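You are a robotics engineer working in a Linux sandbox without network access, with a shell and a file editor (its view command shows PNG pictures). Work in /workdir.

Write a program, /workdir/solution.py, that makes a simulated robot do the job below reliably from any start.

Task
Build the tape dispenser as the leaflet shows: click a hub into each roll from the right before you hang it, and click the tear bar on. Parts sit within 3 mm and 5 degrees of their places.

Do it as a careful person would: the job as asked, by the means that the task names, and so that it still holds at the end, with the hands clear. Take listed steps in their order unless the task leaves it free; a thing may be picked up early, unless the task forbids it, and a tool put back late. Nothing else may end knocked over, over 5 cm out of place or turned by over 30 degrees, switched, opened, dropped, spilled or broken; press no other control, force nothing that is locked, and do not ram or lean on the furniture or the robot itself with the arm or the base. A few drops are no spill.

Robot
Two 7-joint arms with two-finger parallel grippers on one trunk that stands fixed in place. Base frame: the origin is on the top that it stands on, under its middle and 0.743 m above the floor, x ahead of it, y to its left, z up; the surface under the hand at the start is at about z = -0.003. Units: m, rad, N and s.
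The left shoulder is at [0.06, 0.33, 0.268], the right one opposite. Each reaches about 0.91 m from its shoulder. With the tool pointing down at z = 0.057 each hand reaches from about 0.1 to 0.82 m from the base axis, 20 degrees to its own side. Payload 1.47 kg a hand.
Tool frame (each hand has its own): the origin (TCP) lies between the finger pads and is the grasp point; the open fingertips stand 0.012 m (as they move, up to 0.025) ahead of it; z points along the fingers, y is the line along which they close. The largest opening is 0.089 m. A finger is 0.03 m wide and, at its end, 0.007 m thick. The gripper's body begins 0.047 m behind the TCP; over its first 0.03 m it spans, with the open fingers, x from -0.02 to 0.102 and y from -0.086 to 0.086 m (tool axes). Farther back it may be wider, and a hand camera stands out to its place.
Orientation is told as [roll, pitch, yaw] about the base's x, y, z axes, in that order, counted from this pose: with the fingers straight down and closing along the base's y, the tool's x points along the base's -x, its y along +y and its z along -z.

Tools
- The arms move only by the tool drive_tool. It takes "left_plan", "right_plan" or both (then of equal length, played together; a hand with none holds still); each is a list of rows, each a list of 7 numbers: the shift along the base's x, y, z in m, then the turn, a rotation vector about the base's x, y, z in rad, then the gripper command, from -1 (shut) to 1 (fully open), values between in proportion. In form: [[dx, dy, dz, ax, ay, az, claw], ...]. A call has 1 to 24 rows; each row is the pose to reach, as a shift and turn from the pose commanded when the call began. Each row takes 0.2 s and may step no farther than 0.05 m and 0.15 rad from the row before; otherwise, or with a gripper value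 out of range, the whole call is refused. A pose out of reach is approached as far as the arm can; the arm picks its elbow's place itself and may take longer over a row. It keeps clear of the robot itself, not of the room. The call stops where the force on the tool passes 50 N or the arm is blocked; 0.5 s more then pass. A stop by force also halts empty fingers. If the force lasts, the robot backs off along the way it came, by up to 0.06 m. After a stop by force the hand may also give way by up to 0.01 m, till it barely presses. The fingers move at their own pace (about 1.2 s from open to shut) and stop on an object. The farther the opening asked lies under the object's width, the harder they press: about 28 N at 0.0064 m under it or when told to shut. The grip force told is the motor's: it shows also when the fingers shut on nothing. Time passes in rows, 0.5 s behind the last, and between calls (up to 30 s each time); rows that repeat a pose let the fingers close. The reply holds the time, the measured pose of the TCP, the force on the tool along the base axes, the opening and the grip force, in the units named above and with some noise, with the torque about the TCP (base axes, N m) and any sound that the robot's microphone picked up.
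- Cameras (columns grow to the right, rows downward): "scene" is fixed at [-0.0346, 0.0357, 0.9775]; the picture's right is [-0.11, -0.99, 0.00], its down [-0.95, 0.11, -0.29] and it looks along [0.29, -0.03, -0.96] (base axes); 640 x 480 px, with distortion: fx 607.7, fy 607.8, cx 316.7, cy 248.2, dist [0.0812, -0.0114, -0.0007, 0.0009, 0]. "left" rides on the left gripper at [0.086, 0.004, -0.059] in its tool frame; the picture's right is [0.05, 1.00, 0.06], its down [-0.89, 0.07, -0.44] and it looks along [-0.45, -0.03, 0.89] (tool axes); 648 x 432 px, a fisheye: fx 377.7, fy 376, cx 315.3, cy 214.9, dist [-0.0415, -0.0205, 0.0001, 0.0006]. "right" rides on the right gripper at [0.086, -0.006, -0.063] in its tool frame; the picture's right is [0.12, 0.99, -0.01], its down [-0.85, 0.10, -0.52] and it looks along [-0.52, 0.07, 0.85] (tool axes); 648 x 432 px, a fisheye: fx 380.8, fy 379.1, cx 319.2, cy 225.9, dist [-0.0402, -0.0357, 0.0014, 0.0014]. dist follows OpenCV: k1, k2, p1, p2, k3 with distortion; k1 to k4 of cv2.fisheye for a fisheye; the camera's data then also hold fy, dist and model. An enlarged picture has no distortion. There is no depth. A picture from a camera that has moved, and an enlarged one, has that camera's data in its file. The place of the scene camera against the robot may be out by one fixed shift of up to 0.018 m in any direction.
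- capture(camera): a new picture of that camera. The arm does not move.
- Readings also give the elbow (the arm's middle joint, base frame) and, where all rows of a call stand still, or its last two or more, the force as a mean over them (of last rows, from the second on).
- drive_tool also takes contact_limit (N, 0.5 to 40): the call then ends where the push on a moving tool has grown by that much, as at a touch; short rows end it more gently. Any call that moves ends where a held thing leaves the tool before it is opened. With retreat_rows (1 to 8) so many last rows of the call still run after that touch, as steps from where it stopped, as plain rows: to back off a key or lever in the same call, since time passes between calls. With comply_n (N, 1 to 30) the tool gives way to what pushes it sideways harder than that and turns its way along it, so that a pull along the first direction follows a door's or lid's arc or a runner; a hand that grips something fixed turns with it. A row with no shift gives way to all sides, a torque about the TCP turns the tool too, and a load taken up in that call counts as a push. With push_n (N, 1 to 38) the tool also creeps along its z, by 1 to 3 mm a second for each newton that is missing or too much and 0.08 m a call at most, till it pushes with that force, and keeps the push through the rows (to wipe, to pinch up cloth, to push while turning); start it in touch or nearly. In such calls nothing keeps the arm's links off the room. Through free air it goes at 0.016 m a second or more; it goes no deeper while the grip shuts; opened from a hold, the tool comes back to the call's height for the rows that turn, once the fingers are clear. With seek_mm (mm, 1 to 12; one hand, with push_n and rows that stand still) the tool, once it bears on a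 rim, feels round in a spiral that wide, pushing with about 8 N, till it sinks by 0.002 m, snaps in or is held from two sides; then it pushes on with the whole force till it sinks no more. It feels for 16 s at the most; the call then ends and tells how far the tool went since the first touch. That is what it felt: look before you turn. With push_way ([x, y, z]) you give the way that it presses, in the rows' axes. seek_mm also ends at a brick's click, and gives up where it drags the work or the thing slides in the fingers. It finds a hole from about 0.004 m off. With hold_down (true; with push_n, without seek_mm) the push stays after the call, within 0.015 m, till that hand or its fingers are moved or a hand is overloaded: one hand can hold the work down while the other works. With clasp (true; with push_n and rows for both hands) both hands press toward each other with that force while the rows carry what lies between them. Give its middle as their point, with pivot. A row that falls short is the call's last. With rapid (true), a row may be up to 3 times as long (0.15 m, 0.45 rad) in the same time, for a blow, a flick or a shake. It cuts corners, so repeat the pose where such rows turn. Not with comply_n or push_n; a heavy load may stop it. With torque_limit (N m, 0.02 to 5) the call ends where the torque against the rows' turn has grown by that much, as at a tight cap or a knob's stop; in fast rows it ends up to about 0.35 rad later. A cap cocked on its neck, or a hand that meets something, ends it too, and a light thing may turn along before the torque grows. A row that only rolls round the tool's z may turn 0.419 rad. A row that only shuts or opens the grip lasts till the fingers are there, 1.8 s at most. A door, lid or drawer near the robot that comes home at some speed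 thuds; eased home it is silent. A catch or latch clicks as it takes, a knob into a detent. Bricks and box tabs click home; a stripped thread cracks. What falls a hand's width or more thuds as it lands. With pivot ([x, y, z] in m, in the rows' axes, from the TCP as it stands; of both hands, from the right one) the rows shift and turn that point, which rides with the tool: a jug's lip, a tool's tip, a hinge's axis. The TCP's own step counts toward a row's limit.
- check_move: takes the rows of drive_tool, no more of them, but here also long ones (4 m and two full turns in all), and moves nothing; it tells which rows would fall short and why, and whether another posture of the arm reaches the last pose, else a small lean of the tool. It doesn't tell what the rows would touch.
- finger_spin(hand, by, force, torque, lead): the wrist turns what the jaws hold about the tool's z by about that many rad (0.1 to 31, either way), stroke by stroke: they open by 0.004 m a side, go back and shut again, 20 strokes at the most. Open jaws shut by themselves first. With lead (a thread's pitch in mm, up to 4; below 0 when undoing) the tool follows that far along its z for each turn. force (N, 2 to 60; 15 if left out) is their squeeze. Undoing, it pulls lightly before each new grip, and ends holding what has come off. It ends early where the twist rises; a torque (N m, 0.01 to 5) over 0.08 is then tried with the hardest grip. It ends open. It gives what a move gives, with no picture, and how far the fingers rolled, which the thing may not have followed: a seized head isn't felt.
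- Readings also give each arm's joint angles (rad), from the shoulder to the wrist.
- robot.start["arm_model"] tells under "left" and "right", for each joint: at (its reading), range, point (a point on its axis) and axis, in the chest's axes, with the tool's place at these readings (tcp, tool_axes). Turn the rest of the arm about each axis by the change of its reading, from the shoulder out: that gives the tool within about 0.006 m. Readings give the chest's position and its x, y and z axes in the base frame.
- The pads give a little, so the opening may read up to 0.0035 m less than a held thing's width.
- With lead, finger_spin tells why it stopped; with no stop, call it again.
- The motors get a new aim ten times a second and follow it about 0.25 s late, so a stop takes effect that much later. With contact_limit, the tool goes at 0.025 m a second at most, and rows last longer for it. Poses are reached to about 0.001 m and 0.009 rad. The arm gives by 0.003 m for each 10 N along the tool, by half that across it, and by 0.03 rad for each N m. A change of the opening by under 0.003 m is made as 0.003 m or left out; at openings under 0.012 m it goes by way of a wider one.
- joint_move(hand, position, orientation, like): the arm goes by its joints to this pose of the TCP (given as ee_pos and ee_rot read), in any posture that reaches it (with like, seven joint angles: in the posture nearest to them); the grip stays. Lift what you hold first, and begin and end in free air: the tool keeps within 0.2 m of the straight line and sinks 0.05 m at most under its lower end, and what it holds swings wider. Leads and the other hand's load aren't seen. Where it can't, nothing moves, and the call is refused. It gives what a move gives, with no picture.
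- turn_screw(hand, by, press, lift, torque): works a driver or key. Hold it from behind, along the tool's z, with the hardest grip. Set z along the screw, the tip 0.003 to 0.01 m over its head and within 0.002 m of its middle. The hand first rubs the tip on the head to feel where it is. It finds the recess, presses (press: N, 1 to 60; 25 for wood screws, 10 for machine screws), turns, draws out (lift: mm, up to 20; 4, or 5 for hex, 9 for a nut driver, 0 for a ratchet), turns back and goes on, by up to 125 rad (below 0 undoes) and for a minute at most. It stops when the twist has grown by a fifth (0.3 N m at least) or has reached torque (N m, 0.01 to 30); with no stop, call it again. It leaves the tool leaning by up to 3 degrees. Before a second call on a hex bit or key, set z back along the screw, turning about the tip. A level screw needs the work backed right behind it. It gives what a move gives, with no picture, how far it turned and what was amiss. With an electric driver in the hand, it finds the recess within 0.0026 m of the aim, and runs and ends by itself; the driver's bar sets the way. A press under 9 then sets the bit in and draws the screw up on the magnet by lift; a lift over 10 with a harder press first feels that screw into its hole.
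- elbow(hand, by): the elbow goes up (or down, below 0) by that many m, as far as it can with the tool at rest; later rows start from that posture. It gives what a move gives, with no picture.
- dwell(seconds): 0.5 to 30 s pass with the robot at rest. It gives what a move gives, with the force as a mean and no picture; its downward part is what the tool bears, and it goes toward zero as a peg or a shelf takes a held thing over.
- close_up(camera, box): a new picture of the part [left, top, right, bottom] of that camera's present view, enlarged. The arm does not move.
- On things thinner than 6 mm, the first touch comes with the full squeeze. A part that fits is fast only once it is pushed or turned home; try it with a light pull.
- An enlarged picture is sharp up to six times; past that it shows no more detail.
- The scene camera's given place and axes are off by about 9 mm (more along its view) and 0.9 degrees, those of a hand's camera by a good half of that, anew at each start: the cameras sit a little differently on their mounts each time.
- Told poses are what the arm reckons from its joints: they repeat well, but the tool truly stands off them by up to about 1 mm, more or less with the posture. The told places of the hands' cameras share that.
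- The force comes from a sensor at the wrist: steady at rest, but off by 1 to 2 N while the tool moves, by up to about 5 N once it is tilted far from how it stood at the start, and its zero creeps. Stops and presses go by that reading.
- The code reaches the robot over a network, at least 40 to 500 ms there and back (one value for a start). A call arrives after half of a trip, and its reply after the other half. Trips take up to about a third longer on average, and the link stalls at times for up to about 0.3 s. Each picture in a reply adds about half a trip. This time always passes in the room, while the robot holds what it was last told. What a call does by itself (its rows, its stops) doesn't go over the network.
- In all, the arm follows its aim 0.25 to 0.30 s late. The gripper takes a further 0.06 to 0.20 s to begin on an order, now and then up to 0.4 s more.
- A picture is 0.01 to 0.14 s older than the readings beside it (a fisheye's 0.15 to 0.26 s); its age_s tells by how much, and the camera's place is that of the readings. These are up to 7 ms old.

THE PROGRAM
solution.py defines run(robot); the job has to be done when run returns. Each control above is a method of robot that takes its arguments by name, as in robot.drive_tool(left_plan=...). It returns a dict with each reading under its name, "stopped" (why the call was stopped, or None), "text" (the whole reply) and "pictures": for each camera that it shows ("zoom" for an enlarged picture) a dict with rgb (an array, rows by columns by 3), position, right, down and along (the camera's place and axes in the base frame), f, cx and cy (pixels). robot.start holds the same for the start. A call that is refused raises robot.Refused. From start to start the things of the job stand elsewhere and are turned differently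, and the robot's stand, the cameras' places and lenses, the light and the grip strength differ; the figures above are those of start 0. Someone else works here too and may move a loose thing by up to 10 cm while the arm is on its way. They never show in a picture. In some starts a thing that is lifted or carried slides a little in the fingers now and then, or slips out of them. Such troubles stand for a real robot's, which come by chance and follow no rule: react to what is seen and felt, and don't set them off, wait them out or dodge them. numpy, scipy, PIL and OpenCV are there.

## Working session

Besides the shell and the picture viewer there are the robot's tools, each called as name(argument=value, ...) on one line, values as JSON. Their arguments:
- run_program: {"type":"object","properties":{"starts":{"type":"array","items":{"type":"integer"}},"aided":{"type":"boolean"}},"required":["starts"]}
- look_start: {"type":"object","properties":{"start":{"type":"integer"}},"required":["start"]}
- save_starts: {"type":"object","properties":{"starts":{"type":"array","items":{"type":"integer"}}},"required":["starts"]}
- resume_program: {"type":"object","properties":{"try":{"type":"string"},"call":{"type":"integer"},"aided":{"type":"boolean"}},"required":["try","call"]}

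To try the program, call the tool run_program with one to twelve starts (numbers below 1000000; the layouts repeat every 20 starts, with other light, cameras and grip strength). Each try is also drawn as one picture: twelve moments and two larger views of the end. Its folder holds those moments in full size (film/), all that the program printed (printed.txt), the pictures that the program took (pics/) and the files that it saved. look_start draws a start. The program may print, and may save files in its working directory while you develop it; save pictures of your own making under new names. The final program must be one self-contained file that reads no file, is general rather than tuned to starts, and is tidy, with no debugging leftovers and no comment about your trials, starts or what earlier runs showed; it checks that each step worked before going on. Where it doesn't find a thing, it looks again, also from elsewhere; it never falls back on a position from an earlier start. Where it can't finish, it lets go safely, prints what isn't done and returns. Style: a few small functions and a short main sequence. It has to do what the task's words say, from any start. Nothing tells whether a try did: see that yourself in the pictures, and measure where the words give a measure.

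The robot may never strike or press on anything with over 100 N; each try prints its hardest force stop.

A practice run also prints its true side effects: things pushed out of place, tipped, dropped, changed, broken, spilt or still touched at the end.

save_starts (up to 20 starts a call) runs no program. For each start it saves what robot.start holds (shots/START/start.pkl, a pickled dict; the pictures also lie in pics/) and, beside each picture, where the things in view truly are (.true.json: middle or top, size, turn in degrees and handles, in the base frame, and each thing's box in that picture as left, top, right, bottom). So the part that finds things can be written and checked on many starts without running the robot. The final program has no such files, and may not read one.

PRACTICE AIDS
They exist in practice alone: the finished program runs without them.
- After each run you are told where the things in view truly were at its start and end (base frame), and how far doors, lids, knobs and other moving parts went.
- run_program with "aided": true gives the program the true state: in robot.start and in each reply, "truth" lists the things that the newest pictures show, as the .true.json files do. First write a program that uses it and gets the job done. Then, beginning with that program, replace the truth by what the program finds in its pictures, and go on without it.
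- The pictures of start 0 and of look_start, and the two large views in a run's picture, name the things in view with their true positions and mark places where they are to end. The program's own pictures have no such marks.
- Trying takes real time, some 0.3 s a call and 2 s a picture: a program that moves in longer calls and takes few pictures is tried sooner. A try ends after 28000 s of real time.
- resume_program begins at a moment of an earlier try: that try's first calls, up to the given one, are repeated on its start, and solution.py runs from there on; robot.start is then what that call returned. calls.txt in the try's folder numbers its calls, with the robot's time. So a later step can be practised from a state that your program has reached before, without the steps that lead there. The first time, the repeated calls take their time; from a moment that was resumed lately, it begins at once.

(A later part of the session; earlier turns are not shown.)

run_program(starts=[0,5,7,9,10,17])

```text
start 0: the program ran to its end; ended at 674 s after 386 calls; force stops 0; side effects: none; picture: runs/021_start0/film.png
truly, at the start (base frame, m): tape dispenser base middle [0.278, -0.043, 0.021], turned 19.0 degrees; side plate middle [0.371, 0.329, 0.04], turned 88.0 degrees; side plate middle [0.36, 0.26, 0.04], turned 96.0 degrees; side plate middle [0.367, 0.231, 0.04], turned 88.0 degrees; side plate middle [0.367, 0.167, 0.04], turned 88.0 degrees; guide roller middle [0.279, 0.259, 0.019], turned 178.0 degrees; silver reflective tape roll middle [0.356, -0.219, 0.042], turned 7.0 degrees; yellow reflective tape roll middle [0.243, -0.232, 0.042], turned 7.0 degrees; tear bar middle [0.231, 0.257, 0.017], turned 84.0 degrees; tape hub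 middle [0.368, -0.321, 0.029], turned -173.0 degrees; tape hub middle [0.255, -0.334, 0.029], turned 7.0 degrees; tape dispenser leaflet middle [0.561, -0.001, 0.13], turned -91.0 degrees; dispenser parts tray middle [0.304, 0.258, 0.01], turned -92.0 degrees; reflective tape tray middle [0.306, -0.279, 0.015], turned -83.0 degrees; small orange t-shirt middle [0.478, 0.537, 0.032], its own corners (two of the hem, then the upper outer ends) [[0.448, 0.53, 0.002], [0.474, 0.52, 0.002], [0.539, 0.45, 0.002], [0.469, 0.638, 0.002]], the middle of its top edge [0.522, 0.564, 0.003], 20% lying open; ironing tub middle [0.39, 0.543, 0.034], turned -93.0 degrees
truly, at the end (base frame, m): tape dispenser base middle [0.277, -0.041, 0.021], turned 20.0 degrees; side plate middle [0.324, 0.015, 0.041], turned -160.0 degrees; side plate middle [0.205, -0.028, 0.041], turned 20.0 degrees; side plate middle [0.285, 0.001, 0.041], turned 19.0 degrees; side plate middle [0.244, -0.014, 0.041], turned -160.0 degrees; guide roller middle [0.288, -0.071, 0.036], turned 110.0 degrees; silver reflective tape roll middle [0.223, -0.022, 0.064], turned -70.0 degrees; yellow reflective tape roll middle [0.302, 0.007, 0.064], turned -70.0 degrees; tear bar middle [0.302, -0.109, 0.029], turned -160.0 degrees; tape hub middle [0.225, -0.021, 0.064], turned -70.0 degrees; tape hub middle [0.304, 0.008, 0.064], turned -70.0 degrees; reflective tape tray middle [0.306, -0.279, 0.015], turned -83.0 degrees; dispenser parts tray middle [0.304, 0.258, 0.01], turned -92.0 degrees; tape dispenser leaflet middle [0.561, -0.001, 0.13], turned -91.0 degrees; small orange t-shirt middle [0.307, 0.559, 0.032], its own corners (two of the hem, then the upper outer ends) [[0.223, 0.548, 0.003], [0.292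, 0.563, 0.002], [0.347, 0.453, 0.002], [0.253, 0.635, 0.002]], the middle of its top edge [0.382, 0.529, 0.006], 20% lying open
Setback: something is in the way of the hub.
The tape dispenser is built.
real 959 cpu 102

start 5: the program ran to its end; ended at 768 s after 386 calls; force stops 0; side effects: none; picture: runs/021_start5/film.png
truly, at the start (base frame, m): tape dispenser base middle [0.355, -0.066, 0.016], turned 104.0 degrees; side plate middle [0.387, 0.277, 0.034], turned 78.0 degrees; side plate middle [0.395, 0.244, 0.034], turned 77.0 degrees; side plate middle [0.385, 0.198, 0.034], turned 77.0 degrees; side plate middle [0.374, 0.153, 0.034], turned 77.0 degrees; guide roller middle [0.307, 0.239, 0.014], turned -13.0 degrees; silver reflective tape roll middle [0.449, -0.216, 0.037], turned 8.0 degrees; yellow reflective tape roll middle [0.342, -0.23, 0.037], turned 8.0 degrees; tear bar middle [0.265, 0.255, 0.013], turned 80.0 degrees; tape hub middle [0.463, -0.313, 0.025], turned 8.0 degrees; tape hub middle [0.356, -0.327, 0.025], turned 8.0 degrees; reflective tape tray middle [0.403, -0.274, 0.011], turned -82.0 degrees; dispenser parts tray middle [0.33, 0.234, 0.006], turned -103.0 degrees; tape dispenser leaflet middle [0.623, -0.011, 0.126], turned -79.0 degrees; small orange t-shirt middle [0.423, 0.557, 0.029], its own corners (two of the hem, then the upper outer ends) [[0.395, 0.544, -0.001], [0.423, 0.54, -0.001], [0.499, 0.483, -0.001], [0.396, 0.655, -0.001]], the middle of its top edge [0.462, 0.592, 0.0], 20% lying open; ironing tub middle [0.336, 0.547, 0.032], turned -82.0 degrees
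truly, at the end (base frame, m): tape dispenser base middle [0.355, -0.066, 0.016], turned 104.0 degrees; side plate middle [0.335, -0.133, 0.035], turned 105.0 degrees; side plate middle [0.305, -0.017, 0.035], turned 104.0 degrees; side plate middle [0.315, -0.056, 0.035], turned -76.0 degrees; side plate middle [0.326, -0.094, 0.035], turned -75.0 degrees; guide roller middle [0.384, -0.058, 0.031], turned -165.0 degrees; silver reflective tape roll middle [0.33, -0.116, 0.057], turned -168.0 degrees; yellow reflective tape roll middle [0.311, -0.04, 0.057], turned 15.0 degrees; tear bar middle [0.421, -0.049, 0.024], turned -75.0 degrees; tape hub middle [0.31, -0.038, 0.057], turned -166.0 degrees; tape hub middle [0.33, -0.114, 0.057], turned 13.0 degrees; reflective tape tray middle [0.403, -0.274, 0.011], turned -82.0 degrees; dispenser parts tray middle [0.33, 0.234, 0.006], turned -103.0 degrees; tape dispenser leaflet middle [0.623, -0.011, 0.126], turned -79.0 degrees; small orange t-shirt middle [0.423, 0.557, 0.029], its own corners (two of the hem, then the upper outer ends) [[0.395, 0.544, -0.001], [0.423, 0.54, -0.001], [0.499, 0.483, -0.001], [0.396, 0.655, -0.001]], the middle of its top edge [0.462, 0.592, 0.0], 20% lying open; ironing tub middle [0.336, 0.547, 0.032], turned -82.0 degrees
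The tape dispenser is built.
real 1044 cpu 103

start 7: the program ran to its end; ended at 855 s after 452 calls; force stops 0; side effects: none; picture: runs/021_start7/film.png
truly, at the start (base frame, m): tape dispenser base middle [0.271, -0.007, 0.021], turned 148.0 degrees; side plate middle [0.462, 0.283, 0.041], turned 78.0 degrees; side plate middle [0.45, 0.255, 0.041], turned 65.0 degrees; side plate middle [0.441, 0.182, 0.041], turned 78.0 degrees; side plate middle [0.429, 0.16, 0.041], turned 75.0 degrees; guide roller middle [0.356, 0.226, 0.019], turned 168.0 degrees; silver reflective tape roll middle [0.354, -0.219, 0.043], turned -5.0 degrees; yellow reflective tape roll middle [0.235, -0.209, 0.043], turned -5.0 degrees; tear bar middle [0.294, 0.211, 0.011], turned -113.0 degrees; tape hub middle [0.345, -0.327, 0.03], turned -5.0 degrees; tape hub middle [0.227, -0.317, 0.03], turned 175.0 degrees; tape dispenser leaflet middle [0.574, -0.063, 0.129], turned -100.0 degrees; reflective tape tray middle [0.29, -0.27, 0.014], turned -95.0 degrees; dispenser parts tray middle [0.381, 0.221, 0.009], turned -102.0 degrees
truly, at the end (base frame, m): tape dispenser base middle [0.271, -0.007, 0.021], turned 148.0 degrees; side plate middle [0.195, -0.005, 0.042], turned 149.0 degrees; side plate middle [0.232, -0.028, 0.042], turned -32.0 degrees; side plate middle [0.307, -0.074, 0.042], turned 148.0 degrees; side plate middle [0.27, -0.052, 0.042], turned -32.0 degrees; guide roller middle [0.289, 0.021, 0.037], turned -122.0 degrees; silver reflective tape roll middle [0.291, -0.065, 0.066], turned 59.0 degrees; yellow reflective tape roll middle [0.215, -0.018, 0.066], turned 58.0 degrees; tear bar middle [0.311, 0.057, 0.029], turned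 148.0 degrees; tape hub middle [0.288, -0.064, 0.066], turned 59.0 degrees; tape hub middle [0.213, -0.017, 0.066], turned 58.0 degrees; dispenser parts tray middle [0.381, 0.221, 0.009], turned -102.0 degrees; reflective tape tray middle [0.29, -0.27, 0.014], turned -95.0 degrees; tape dispenser leaflet middle [0.574, -0.063, 0.129], turned -100.0 degrees
Setback: the hub is not in the hand as it should be.
The tape dispenser is built.
real 1164 cpu 116

start 9: the program ran to its end; ended at 150 s after 62 calls; force stops 0; side effects: none; picture: runs/021_start9/film.png
truly, at the start (base frame, m): tape dispenser base middle [0.193, 0.109, 0.015], turned -149.0 degrees; side plate middle [0.493, 0.305, 0.034], turned 60.0 degrees; side plate middle [0.469, 0.241, 0.034], turned 61.0 degrees; side plate middle [0.444, 0.221, 0.034], turned 60.0 degrees; side plate middle [0.42, 0.179, 0.034], turned 60.0 degrees; guide roller middle [0.381, 0.286, 0.013], turned 150.0 degrees; silver reflective tape roll middle [0.227, -0.133, 0.036], turned -31.0 degrees; yellow reflective tape roll middle [0.13, -0.074, 0.036], turned -31.0 degrees; tear bar middle [0.339, 0.314, 0.011], turned -133.0 degrees; tape hub middle [0.175, -0.22, 0.023], turned -31.0 degrees; tape hub middle [0.079, -0.16, 0.023], turned -31.0 degrees; tape dispenser leaflet middle [0.532, -0.022, 0.124], turned -121.0 degrees; dispenser parts tray middle [0.402, 0.274, 0.004], turned -120.0 degrees; small orange t-shirt middle [0.545, 0.588, 0.027], its own corners (two of the hem, then the upper outer ends) [[0.466, 0.616, -0.002], [0.534, 0.598, -0.003], [0.532, 0.475, -0.004], [0.532, 0.68, -0.004]], the middle of its top edge [0.598, 0.526, 0.0], 20% lying open; ironing tub middle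 [0.612, 0.535, 0.028], turned -120.0 degrees; small orange t-shirt middle [0.687, 0.489, 0.026], its own corners (two of the hem, then the upper outer ends) [[0.657, 0.496, -0.003], [0.676, 0.476, -0.004], [0.701, 0.384, -0.004], [0.726, 0.583, -0.003]], the middle of its top edge [0.739, 0.493, -0.003], 21% lying open
truly, at the end (base frame, m): tape dispenser base middle [0.193, 0.109, 0.015], turned -149.0 degrees; side plate middle [0.493, 0.305, 0.034], turned 60.0 degrees; side plate middle [0.47, 0.241, 0.034], turned 61.0 degrees; side plate middle [0.444, 0.221, 0.034], turned 60.0 degrees; side plate middle [0.419, 0.179, 0.034], turned 60.0 degrees; guide roller middle [0.381, 0.286, 0.013], turned 150.0 degrees; silver reflective tape roll middle [0.227, -0.133, 0.036], turned -31.0 degrees; yellow reflective tape roll middle [0.13, -0.074, 0.036], turned -31.0 degrees; tear bar middle [0.339, 0.314, 0.011], turned -133.0 degrees; tape hub middle [0.175, -0.22, 0.023], turned -31.0 degrees; tape hub middle [0.079, -0.16, 0.023], turned -31.0 degrees; dispenser parts tray middle [0.402, 0.274, 0.004], turned -120.0 degrees; reflective tape tray middle [0.151, -0.15, 0.009], turned -121.0 degrees; tape dispenser leaflet middle [0.532, -0.022, 0.124], turned -121.0 degrees; small orange t-shirt middle [0.545, 0.588, 0.027], its own corners (two of the hem, then the upper outer ends) [[0.466, 0.616, -0.002], [0.534, 0.598, -0.003], [0.532, 0.475, -0.004], [0.532, 0.68, -0.004]], the middle of its top edge [0.598, 0.526, 0.0], 20% lying open
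measured one.
Setback: the right hand did not arrive: stopped in row 3 (right hand): the arm was blocked (forearm on something outside); the commanded pose is now the measured one.
Setback: the right hand did not arrive: stopped in row 3 (right hand): the arm was blocked (forearm on something outside); the commanded pose is now the measured one.
Setback: the right hand did not arrive: stopped in row 3 (right hand): the arm was blocked (forearm on something outside); the commanded pose is now the measured one.
Setback: the right hand did not arrive: stopped in row 3 (right hand): the arm was blocked (forearm on something outside); the commanded pose is now the measured one.
Setback: the right hand did not arrive: stopped in row 3 (right hand): the arm was blocked (forearm on something outside); the commanded pose is now the measured one.
Setback: the right hand did not arrive: stopped in row 3 (right hand): the arm was blocked (forearm on something outside); the commanded pose is now the measured one.
Not done: side plate 1, side plate 2, side plate 3, side plate 4, guide roller, tear bar, hub of the silver roll, silver roll, hub of the yellow roll, yellow roll
Setback: the right hand did not arrive: stopped in row 3 (right hand): the arm was blocked (forearm on something outside); the commanded pose is now the measured one.
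Setback: the right hand did not arrive: stopped in row 3 (right hand): the arm was blocked (forearm on something outside); the commanded pose is now the measured one.
Setback: the right hand did not arrive: stopped in row 3 (right hand): the arm was blocked; the commanded pose is now the measured one.
Setback: the right hand did not arrive: stopped in row 3 (right hand): the arm was blocked (forearm on something outside); the commanded pose is now the measured one.
Setback: the right hand did not arrive: stopped in row 3 (right hand): the arm was blocked (forearm on something outside); the commanded pose is now the measured one.
Setback: the right hand did not arrive: stopped in row 3 (right hand): the arm was blocked (forearm on something outside); the commanded pose is now the measured one.
Setback: the right hand did not arrive: stopped in row 3 (right hand): the arm was blocked (forearm on something outside); the commanded pose is now the measured one.
Setback: the right hand did not arrive: stopped in row 3 (right hand): the arm was blocked (forearm on something outside); the commanded pose is now the measured one.
real 282 cpu 65

start 10: the program ran to its end; ended at 714 s after 396 calls; force stops 0; side effects: none; picture: runs/021_start10/film.png
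truly, at the start (base frame, m): tape dispenser base middle [0.256, -0.089, 0.015], turned -72.0 degrees; side plate middle [0.414, 0.231, 0.034], turned 91.0 degrees; side plate middle [0.403, 0.182, 0.034], turned 82.0 degrees; side plate middle [0.406, 0.096, 0.034], turned 87.0 degrees; side plate middle [0.392, 0.069, 0.034], turned 83.0 degrees; guide roller middle [0.314, 0.152, 0.013], turned 173.0 degrees; yellow reflective tape roll middle [0.242, -0.309, 0.037], turned 2.0 degrees; silver reflective tape roll middle [0.355, -0.306, 0.037], turned 2.0 degrees; tear bar middle [0.262, 0.166, 0.012], turned 94.0 degrees; tape hub middle [0.359, -0.408, 0.024], turned 2.0 degrees; tape hub middle [0.246, -0.411, 0.024], turned 2.0 degrees; tape dispenser leaflet middle [0.583, -0.044, 0.125], turned -94.0 degrees; dispenser parts tray middle [0.339, 0.149, 0.005], turned -97.0 degrees; reflective tape tray middle [0.301, -0.361, 0.01], turned -88.0 degrees; small orange t-shirt middle [0.479, 0.456, 0.028], its own corners (two of the hem, then the upper outer ends) [[0.45, 0.448, -0.002], [0.476, 0.438, -0.003], [0.54, 0.368, -0.003], [0.47, 0.556, -0.002]], the middle of its top edge [0.523, 0.483, -0.002], 20% lying open
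truly, at the end (base frame, m): tape dispenser base middle [0.254, -0.088, 0.015], turned -71.0 degrees; side plate middle [0.309, -0.136, 0.035], turned 109.0 degrees; side plate middle [0.269, -0.018, 0.035], turned 109.0 degrees; side plate middle [0.296, -0.097, 0.035], turned -71.0 degrees; side plate middle [0.282, -0.056, 0.035], turned -72.0 degrees; guide roller middle [0.225, -0.099, 0.031], turned 19.0 degrees; yellow reflective tape roll middle [0.276, -0.036, 0.058], turned -161.0 degrees; silver reflective tape roll middle [0.302, -0.114, 0.058], turned -161.0 degrees; tear bar middle [0.186, -0.111, 0.024], turned 109.0 degrees; tape hub middle [0.276, -0.038, 0.058], turned -161.0 degrees; tape hub middle [0.303, -0.117, 0.058], turned -161.0 degrees; dispenser parts tray middle [0.338, 0.149, 0.005], turned -97.0 degrees; reflective tape tray middle [0.301, -0.361, 0.01], turned -88.0 degrees; tape dispenser leaflet middle [0.583, -0.044, 0.125], turned -94.0 degrees; small orange t-shirt middle [0.308, 0.476, 0.028], its own corners (two of the hem, then the upper outer ends) [[0.225, 0.465, -0.001], [0.293, 0.48, -0.002], [0.349, 0.37, -0.003], [0.253, 0.552, -0.003]], the middle of its top edge [0.383, 0.447, 0.001], 20% lying open; ironing tub middle [0.391, 0.461, 0.035], turned -92.0 degrees
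Setback: the tear bar does not go into its place.
Setback: the hub is not where it was.
The tape dispenser is built.
real 985 cpu 104

start 17: the program ran to its end; ended at 676 s after 383 calls; force stops 0; side effects: none; picture: runs/021_start17/film.png
truly, at the start (base frame, m): tape dispenser base middle [0.216, 0.017, 0.015], turned 83.0 degrees; side plate middle [0.45, 0.326, 0.034], turned -95.0 degrees; side plate middle [0.449, 0.257, 0.034], turned 71.0 degrees; side plate middle [0.44, 0.229, 0.034], turned 84.0 degrees; side plate middle [0.435, 0.208, 0.034], turned 85.0 degrees; guide roller middle [0.355, 0.262, 0.013], turned -6.0 degrees; silver reflective tape roll middle [0.347, -0.203, 0.036], turned 173.0 degrees; yellow reflective tape roll middle [0.233, -0.189, 0.036], turned -7.0 degrees; tear bar middle [0.288, 0.273, 0.012], turned 78.0 degrees; tape hub middle [0.334, -0.305, 0.024], turned -7.0 degrees; tape hub middle [0.222, -0.292, 0.024], turned -7.0 degrees; tape dispenser leaflet middle [0.586, -0.127, 0.124], turned -98.0 degrees; dispenser parts tray middle [0.379, 0.259, 0.004], turned -96.0 degrees; reflective tape tray middle [0.284, -0.249, 0.009], turned -97.0 degrees; small orange t-shirt middle [0.421, 0.569, 0.027], its own corners (two of the hem, then the upper outer ends) [[0.337, 0.569, -0.002], [0.407, 0.575, -0.003], [0.446, 0.458, -0.003], [0.378, 0.652, -0.003]], the middle of its top edge [0.491, 0.529, 0.001], 20% lying open; ironing tub middle [0.501, 0.542, 0.034], turned -101.0 degrees
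truly, at the end (base frame, m): tape dispenser base middle [0.216, 0.017, 0.015], turned 83.0 degrees; side plate middle [0.171, -0.041, 0.035], turned -97.0 degrees; side plate middle [0.177, -0.001, 0.035], turned 83.0 degrees; side plate middle [0.182, 0.043, 0.035], turned 83.0 degrees; side plate middle [0.187, 0.083, 0.035], turned 83.0 degrees; guide roller middle [0.247, 0.014, 0.031], turned 173.0 degrees; silver reflective tape roll middle [0.174, -0.024, 0.058], turned 172.0 degrees; yellow reflective tape roll middle [0.184, 0.06, 0.058], turned -7.0 degrees; tear bar middle [0.287, 0.008, 0.023], turned 83.0 degrees; tape hub middle [0.174, -0.022, 0.058], turned -8.0 degrees; tape hub middle [0.184, 0.062, 0.058], turned -7.0 degrees; reflective tape tray middle [0.284, -0.249, 0.009], turned -97.0 degrees; dispenser parts tray middle [0.379, 0.259, 0.004], turned -96.0 degrees; tape dispenser leaflet middle [0.586, -0.127, 0.124], turned -98.0 degrees; small orange t-shirt middle [0.421, 0.569, 0.027], its own corners (two of the hem, then the upper outer ends) [[0.337, 0.569, -0.002], [0.407, 0.575, -0.003], [0.446, 0.458, -0.003], [0.378, 0.652, -0.003]], the middle of its top edge [0.491, 0.529, 0.001], 20% lying open
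The tape dispenser is built.
real 950 cpu 107
```

```bash
cd /workdir; ls; ls src runs | head -80; wc -l src/*.py; cat build.sh; cat src/1_shapes.py
```

```text
build.sh
cal.pkl
collect.py
core.py
dat.py
e1.py
ed.py
lib0.py
m1.py
m2.py
m3.py
m4.py
m5.py
m6.py
meas.py
mont.py
off.py
pics
runs
shapes0.py
shots
solution.py
src
src_v1
start0
t1.py
t2.py
t3.py
t4.py
t5.py
t6.py
t7.py
v
runs:
002_start1
003_start0
004_start2
005_start2
006_start1
006_start11
006_start2
006_start6
006_start8
006_start9
007_start9
008_start12
008_start17
008_start3
008_start4
008_start7
008_start9
009_start0
009_start3
009_start5
010_start3
010_start7
011_start3
011_start7
012_start3
012_start9
013_start7
014_start7
015_start0
015_start5
015_start7
016_start0
017_start0
018_start0
019_start0
019_start5
020_start10
021_start0
021_start10
021_start17
021_start5
021_start7
021_start9

src:
1_shapes.py
2_vision.py
3_hand.py
4_bench.py
5_planning.py
6_handling.py
7_job.py
dbg.py
t_hub.py
t_reach.py
t_run.py
t_survey.py
  335 src/1_shapes.py
  277 src/2_vision.py
  140 src/3_hand.py
  151 src/4_bench.py
  156 src/5_planning.py
  162 src/6_handling.py
  172 src/7_job.py
   50 src/dbg.py
   42 src/t_hub.py
   28 src/t_reach.py
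   17 src/t_run.py
   13 src/t_survey.py
 1543 total
#!/bin/bash
# usage: build.sh extra files...   (dev build with logging)
cat src/[1-9]_*.py "$@" src/dbg.py > solution.py
"""Builds the tape dispenser as its leaflet shows.

Parts are found by laying models of their edges over the hand cameras' pictures, again just
before each grip and each insertion. Poses are 4x4 matrices in m. The parts' own measures are
in mm at nominal size; the kit's true size is measured on its base.
"""
from contextlib import suppress
from copy import copy
from dataclasses import dataclass, replace
from functools import lru_cache
from itertools import product

import cv2
import numpy as np
from numpy import pi
from numpy.linalg import inv, norm
from scipy.spatial import Delaunay
from scipy.spatial.distance import cdist
from scipy.spatial.transform import Rotation

MM = 0.001
X, Y, Z = np.eye(3)
DOWN = np.diag([-1.0, 1.0, -1.0])
WIDE_OPEN = 0.089
TRIES = 8


class Setback(Exception):
    """A step did not work; it may be tried again after a new look."""


# ---------------------------------------------------------------- geometry

def turn(vector):
    return Rotation.from_rotvec(vector).as_matrix()


def rotvec(matrix):
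    return Rotation.from_matrix(matrix).as_rotvec()


def wrap(angle):
    return (angle + pi) % (2 * pi) - pi


def pose(place=(0, 0, 0), axes=np.eye(3)):
    matrix = np.eye(4)
    matrix[:3, :3], matrix[:3, 3] = axes, place
    return matrix


def apply(matrix, points):
    return points @ matrix[:3, :3].T + matrix[:3, 3]


BACK, HALF_TURN = pose(-0.07 * Z), pose(axes=turn(pi * Z))


def raised(matrix, height):
    return pose(Z * height) @ matrix


def rigid(matrix):
    """A pose without the size that it may include."""
    return matrix @ pose(axes=np.eye(3) / norm(matrix[:3, 0]))


def direction(vector):
    return vector / max(norm(vector), 1e-9)


def excess(value, limit):
    return np.maximum(0, value - limit)


def swing(start, end):
    """Rotation vector of the shortest turn from one direction to another."""
    axis = np.cross(start, end)
    return direction(axis) * np.arctan2(norm(axis), start @ end)


def lean_and_yaw(tool):
    lean = swing(-Z, tool[:3, 2])
    ahead = -turn(-lean) @ tool[:3, 0]
    return lean, np.arctan2(ahead[1], ahead[0])


def grid(*spans):
    return np.stack(np.meshgrid(*spans), -1).reshape(-1, len(spans))


def span(reach, step):
    return np.arange(-int(reach / step), int(reach / step) + 1) * step


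# ---------------------------------------------------------------- models

def loft(rings):
    """Corners and outward triangles of the closed skin over a stack of flat rings."""
    rings = np.array(rings, float)
    levels, count, _ = rings.shape
    this = np.arange(count)
    after = (this + 1) % count
    band = np.r_[np.c_[this, after, after + count], np.c_[this, after + count, this + count]]
    faces = np.vstack([band + level * count for level in range(levels - 1)])
    if np.allclose(rings[0], rings[-1]):
        faces %= (levels - 1) * count
    else:
        flat = np.float32(np.delete(rings[0], np.ptp(rings[0], axis=0).argmin(), 1))
        cap = np.sort([face for face in Delaunay(flat).simplices
                       if cv2.pointPolygonTest(flat, flat[face].mean(0).tolist(), False) > 0])
        faces = np.vstack([faces, cap[:, ::-1], cap + (levels - 1) * count])
    corners = rings.reshape(-1, 3)
    return corners, faces if np.linalg.det(corners[faces]).sum() > 0 else faces[:, ::-1]


def prism(outline, axis, start, end):
    return loft([np.insert(np.array(outline, float), axis, level, 1) for level in (start, end)])


def lathe(profile, axis=0, centre=(0, 0), sides=32):
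    angles = np.arange(sides) * 2 * pi / sides
    circle = np.c_[np.cos(angles), np.sin(angles)]
    return loft([np.insert(radius * circle + centre, axis, level, 1) for level, radius in profile])


def oblong(half_u, half_v, radius=0, centre=(0, 0)):
    arc = np.linspace(0, pi / 2, 5 if radius else 1)
    return np.vstack([np.c_[u * (half_u - radius) + radius * np.cos(arc + k * pi / 2),
                            v * (half_v - radius) + radius * np.sin(arc + k * pi / 2)]
                      for k, (u, v) in enumerate([(1, 1), (-1, 1), (-1, -1), (1, -1)])]) + centre


def mirrored(half, middle=0):
    return [(middle + u, v) for u, v in half] + [(middle - u, v) for u, v in half[::-1]]


class Shape:
    """A union of solids, with points strung along its edges. Its trim has another colour."""

    def __init__(self, solids, spacing=1.5, trim=()):
        last_plain = sum(len(corners) for corners, _ in solids)
        solids = [*solids, *trim]
        firsts = np.cumsum([0] + [len(corners) for corners, _ in solids])
        faces = np.vstack([own + first for (_, own), first in zip(solids, firsts)])
        self.corners = np.vstack([corners for corners, _ in solids]) * MM
        self.boxes = [(corners.min(0) * MM, corners.max(0) * MM) for corners, _ in solids]
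        self.radius = norm(self.corners, axis=1).max()
        self.triangles = self.corners[faces]
        normals = np.cross(*(self.triangles[:, k] - self.triangles[:, 0] for k in (1, 2)))
        normals /= norm(normals, axis=1, keepdims=True) + 1e-18
        owner = {(face[k - 1], face[k]): i for i, face in enumerate(faces) for k in range(3)}
        rows, in_trim, run = [], [], 0
        for (a, b), left in owner.items():
            right = owner.get((b, a), left)
            if a < b and normals[left] @ normals[right] < 0.9999:
                edge = self.corners[b] - self.corners[a]
                count, run = divmod(run + norm(edge) / (spacing * MM), 1)
                rows += [(self.corners[a] + edge * (k + 0.5) / count, edge / norm(edge),
                          normals[left], normals[right]) for k in range(int(count))]
                in_trim += [a >= last_plain] * int(count)
        self.points, self.ways, self.left, self.right = np.array(rows).transpose(1, 0, 2)
        self.trim = np.array(in_trim)
        self.sharp = (self.left * self.right).sum(1) < 0.8

    def distance(self, points):
        """Roughly how near the nearest of the points comes, up to 0.02 m; below 0 inside."""
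        points = points[norm(points, axis=1) < self.radius + 0.02]
        return min(np.maximum(low - points, points - high).max(1).min(initial=0.02)
                   for low, high in self.boxes)


def fingertip(opening):
    """How far the fingertips stand ahead of the TCP; they swing on 55 mm links."""
    return np.sqrt(0.0547 ** 2 - (opening / 2 - 0.0095) ** 2) - 0.030


@lru_cache(maxsize=None)
def gripper(opening_mm):
    """The room that fingers, palm, camera and wrist take up, in the tool frame."""
    half, tip = opening_mm / 2, fingertip(opening_mm * MM) / MM
    solids = [prism(oblong(20, 50), 2, -77, -47), prism(oblong(17, 20, 0, (86, 0)), 2, -85, -45),
              prism(oblong(39, 60), 2, -150, -77), prism(oblong(45, 45), 2, -290, -150)]
    link = [(half + 1, tip - 40), (half + 19, tip - 40), (62 + half * 0.55, -60), (half / 3, -60)]
    for side in (1, -1):
        solids += [prism(oblong(15.5, 4, 0, (0, side * (half + 4))), 2, tip - 45, tip),
                   prism(oblong(9, 3.5, 0, (0, side * (half + 11))), 2, tip - 45, tip - 13),
                   prism(np.array(link) * (side, 1), 0, -18, 18)]
    return Shape(solids, 4)


@dataclass(eq=False)
class Grip:
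    """A way to hold a part, in the part's frame."""
    closing: np.ndarray
    approach: np.ndarray
    tips: tuple          # the point between the fingertips
    width: float
    gap: float = 5       # room left by each finger on the way in
    cost: float = 0

    def tool(self, scale):
        place = np.array(self.tips) * MM * scale - self.approach * fingertip(self.width * MM * scale)
        return pose(place, np.c_[np.cross(self.closing, self.approach), self.closing, self.approach])

    def opening(self, scale):
        return min(WIDE_OPEN, (self.width * scale + 2 * self.gap) * MM)


def tilted(*grips):
    """The grips, each also with the hand leaning to either side and reaching no deeper."""
    return tuple(replace(grip, approach=turn(grip.closing * tilt) @ grip.approach,
                         tips=grip.tips - grip.approach * 13 * abs(np.sin(tilt)),
                         cost=grip.cost + abs(tilt))
                 for grip in grips for tilt in (0, 0.25, -0.25, 0.5, -0.5))


@dataclass(eq=False)
class Kind:
    """A sort of part. Its frame is that of the built dispenser: x right, y back, z up."""
    name: str
    shape: Shape
    colour: str
    ups: tuple = (Z,)         # the axes that can point up while it lies about
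    cradles: tuple = ()       # heights over the table at which its tray holds it level
    round: bool = False       # alike all round x
    reversible: bool = False  # alike after half a turn about z
    entry: float = 0          # how far it slides into its seat
    grips: tuple = ()         # for setting it in
    passing_grips: tuple = ()  # for taking it up any old how and passing it to the other hand


FINGERTIPS = Kind("fingertips", Shape(
    [prism(outline, 1, side * inner, side * outer) for side in (1, -1)
     for outline, inner, outer in [(oblong(14.7, 21, 2.9, (0.7, -11.2)), 44.5, 47.3),
                                   (oblong(14.7, 26, 4.1, (0.7, -13.7)), 47.3, 52.4)]], 1), "black")
FINGER_ROOTS = Shape([prism(outline, 1, side * inner, side * 60) for side in (1, -1)
                      for outline, inner in [(oblong(16, 25, 0, (0, -26)), 51.5),
                                             (oblong(19, 12, 0, (0, -38)), 43)]], 10)

SLOTS = (-64.45, -22.15, 22.15, 64.45)
SLOT_Y, FORK_Y, PIN_Y, BASE_HEIGHT = 38.2, -32.2, -73.4, 18
FORK = mirrored([(12, 0), (12, 30.3), (7.5, 30.3), (4.6, 25.5), (4.6, 18.2)], FORK_Y)
BASE = Kind("base", Shape(
    [prism(oblong(90, 90, 8), 2, -BASE_HEIGHT, 0)]
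    + [prism(oblong(4.3, 30.35, 0, (x, SLOT_Y)), 2, 0, 0.01) for x in SLOTS]
    + [prism(FORK, 0, x - 2.9, x + 2.9) for x in (-74.4, 74.4)], 3,
    [lathe([(0, 2.9), (11.3, 2.9), (12.3, 1.9)], 2, (x, PIN_Y), 16) for x in (-60.3, 60.3)]), "dark")
LEAFLET = Kind("leaflet", Shape([prism(oblong(210, 147.3), 2, -2, 0)], 6), "pale")

PLATE_OUTLINE = mirrored([(28, -37.5), (30, -34.5), (30, -27.5), (40.1, -27.5), (40.1, 18.5),
                          (20.1, 37.5), (9, 37.5), (5.6, 31.9), (5.6, 18.5)])
PLATE = Kind(
    "side plate", Shape([loft([[(side * (3.96 if z > -37 else 2.5), y, z) for y, z in PLATE_OUTLINE]
                               for side in (-1, 1)])]),
    "red", (Z, X), reversible=True, entry=10,
    grips=tilted(*[Grip(Y, -Z, (x, 0, -12), 80, cost=abs(x) / 20) for x in (0, 7, -7)],
                 Grip(X, -Z, (0, 0, 8), 8, cost=1.5)),
    passing_grips=tuple(Grip(Y, side * X, (side * 2.8, 0, -8), 80) for side in (1, -1)))
ROLLER = Kind(
    "guide roller", Shape([lathe([(-80.8, 4), (-69.3, 4), (-69.3, 8.07), (69.3, 8.07), (69.3, 4),
                                  (80.8, 4)], sides=24)], 2),
    "grey", cradles=(14,), round=True, reversible=True, entry=12,
    grips=tilted(Grip(Y, -Z, (0, 0, -13), 16), Grip(Y, -Z, (0, 0, -6.5), 16, cost=0.5)))
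BAR_TOP = 9.2
BAR = Kind(
    "tear bar", Shape([prism(oblong(75.2, 8.8, 3.5), 2, -14.5, BAR_TOP)], 2,
                      [prism(oblong(68.2, 1.2), 2, BAR_TOP, 14.3)]),
    "blue", (Z, Y), reversible=True, entry=12, grips=tilted(Grip(Y, -Z, (0, 0, -11), 18)),
    passing_grips=tilted(*[Grip(Z, side * Y, (x, side * 7, 0), 29) for side in (1, -1) for x in (44, -44)]))

HUB_PROFILE = np.array([(-28.3, 5.05), (-14.1, 5.05), (-14.1, 13), (-10, 15.75), (10, 15.75),
                        (10, 21.4), (15.2, 21.4), (15.2, 5.05), (28.3, 5.05)])
HUB_FLANGE = 15.2
HUB_HOME = 2.5   # from a roll's middle to its hub's
HUB = Kind(
    "hub", Shape([lathe(HUB_PROFILE)], 1),
    "grey", (turn(Y * 0.275) @ Z, turn(Y * -0.89) @ Z), (11,), round=True, entry=28,
    grips=(Grip(-Y, -Z, (22, 0, -10), 43), Grip(Y, -Z, (22, 0, -10), 43, cost=0.5)))
TAPE, CORE = (lathe([(-12.5, inner), (-12.5, outer), (12.5, outer), (12.5, inner), (-12.5, inner)], sides=40)
              for inner, outer in ((18.4, 40), (16.4, 18.1)))
YELLOW, SILVER = (Kind(
    name, Shape([TAPE], 1.5, [CORE]), colour, (Z, X), round=True, entry=55,
    grips=tilted(Grip(-Y, -Z, (0, 0, -12), 80), Grip(Y, -Z, (0, 0, -12), 80, cost=0.7))
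    + tuple(Grip(side * Y, direction(lean * X - Z), (lean, 0, -10), 80, cost=1.5) for side in (1, -1) for lean in (1, -1)))
    for name, colour in (("yellow roll", "yellow"), ("silver roll", "grey")))
WITH_HUB = {kind: replace(kind, shape=Shape([TAPE], 1.5, [CORE, lathe(HUB_PROFILE + (HUB_HOME, 0))]),
                          ups=(Z, turn(Y * 1.21) @ Z, turn(Y * -1.09) @ Z)) for kind in (YELLOW, SILVER)}


class Part:
    def __init__(self, kind):
        self.kind, self.name, self.scale = kind, kind.name, 1.0
        self.carrier = None   # the hand that holds it, or the base once it is set in
        self.local = None     # its pose on its carrier or else in the room; None while unknown
        self.grip = None
        self.source = None    # the tool's pose when it was taken up
        self.last_place = None

    @property
    def pose(self):
        return self.local if self.carrier is None else self.carrier.pose @ self.local

    def put(self, place, carrier=None):
        self.carrier, self.local = carrier, place if carrier is None else inv(carrier.pose) @ place

    def update(self, place):
        """Takes over a refined pose; a round part keeps its turn about its own axis."""
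        place, axes = rigid(place), self.pose[:3, :3]
        if self.kind.round:
            place[:3, :3] = turn(swing(axes[:, 0], place[:3, 0])) @ axes
        self.put(place, self.carrier)

    def lose(self):
        self.last_place = self.pose[:3, 3]
        self.put(None)

    def sized(self, place=None):
        return (self.pose if place is None else place) @ pose(axes=np.eye(3) * self.scale)

    def standoff(self, grip, gap):
        """The tool's pose, in the part's frame, with the fingertips this far short of the part."""
        hold = grip.tool(self.scale)
        nearest = apply(self.sized(inv(hold)), self.kind.shape.corners)[:, 2].min()
        return hold @ pose(Z * (nearest - gap - fingertip(grip.opening(self.scale))))

    def alikes(self, place=None):
        """The poses in which the part looks just the same."""
        place = self.pose if place is None else place
        level = np.arctan2(-place[2, 1], place[2, 2])
        rolls = level + np.arange(18) * pi / 9 if self.kind.round else [0]
        return [place @ pose(axes=turn(X * roll) @ turn(Z * flip))
                for roll in rolls for flip in (0, pi)[:1 + self.kind.reversible]]
```

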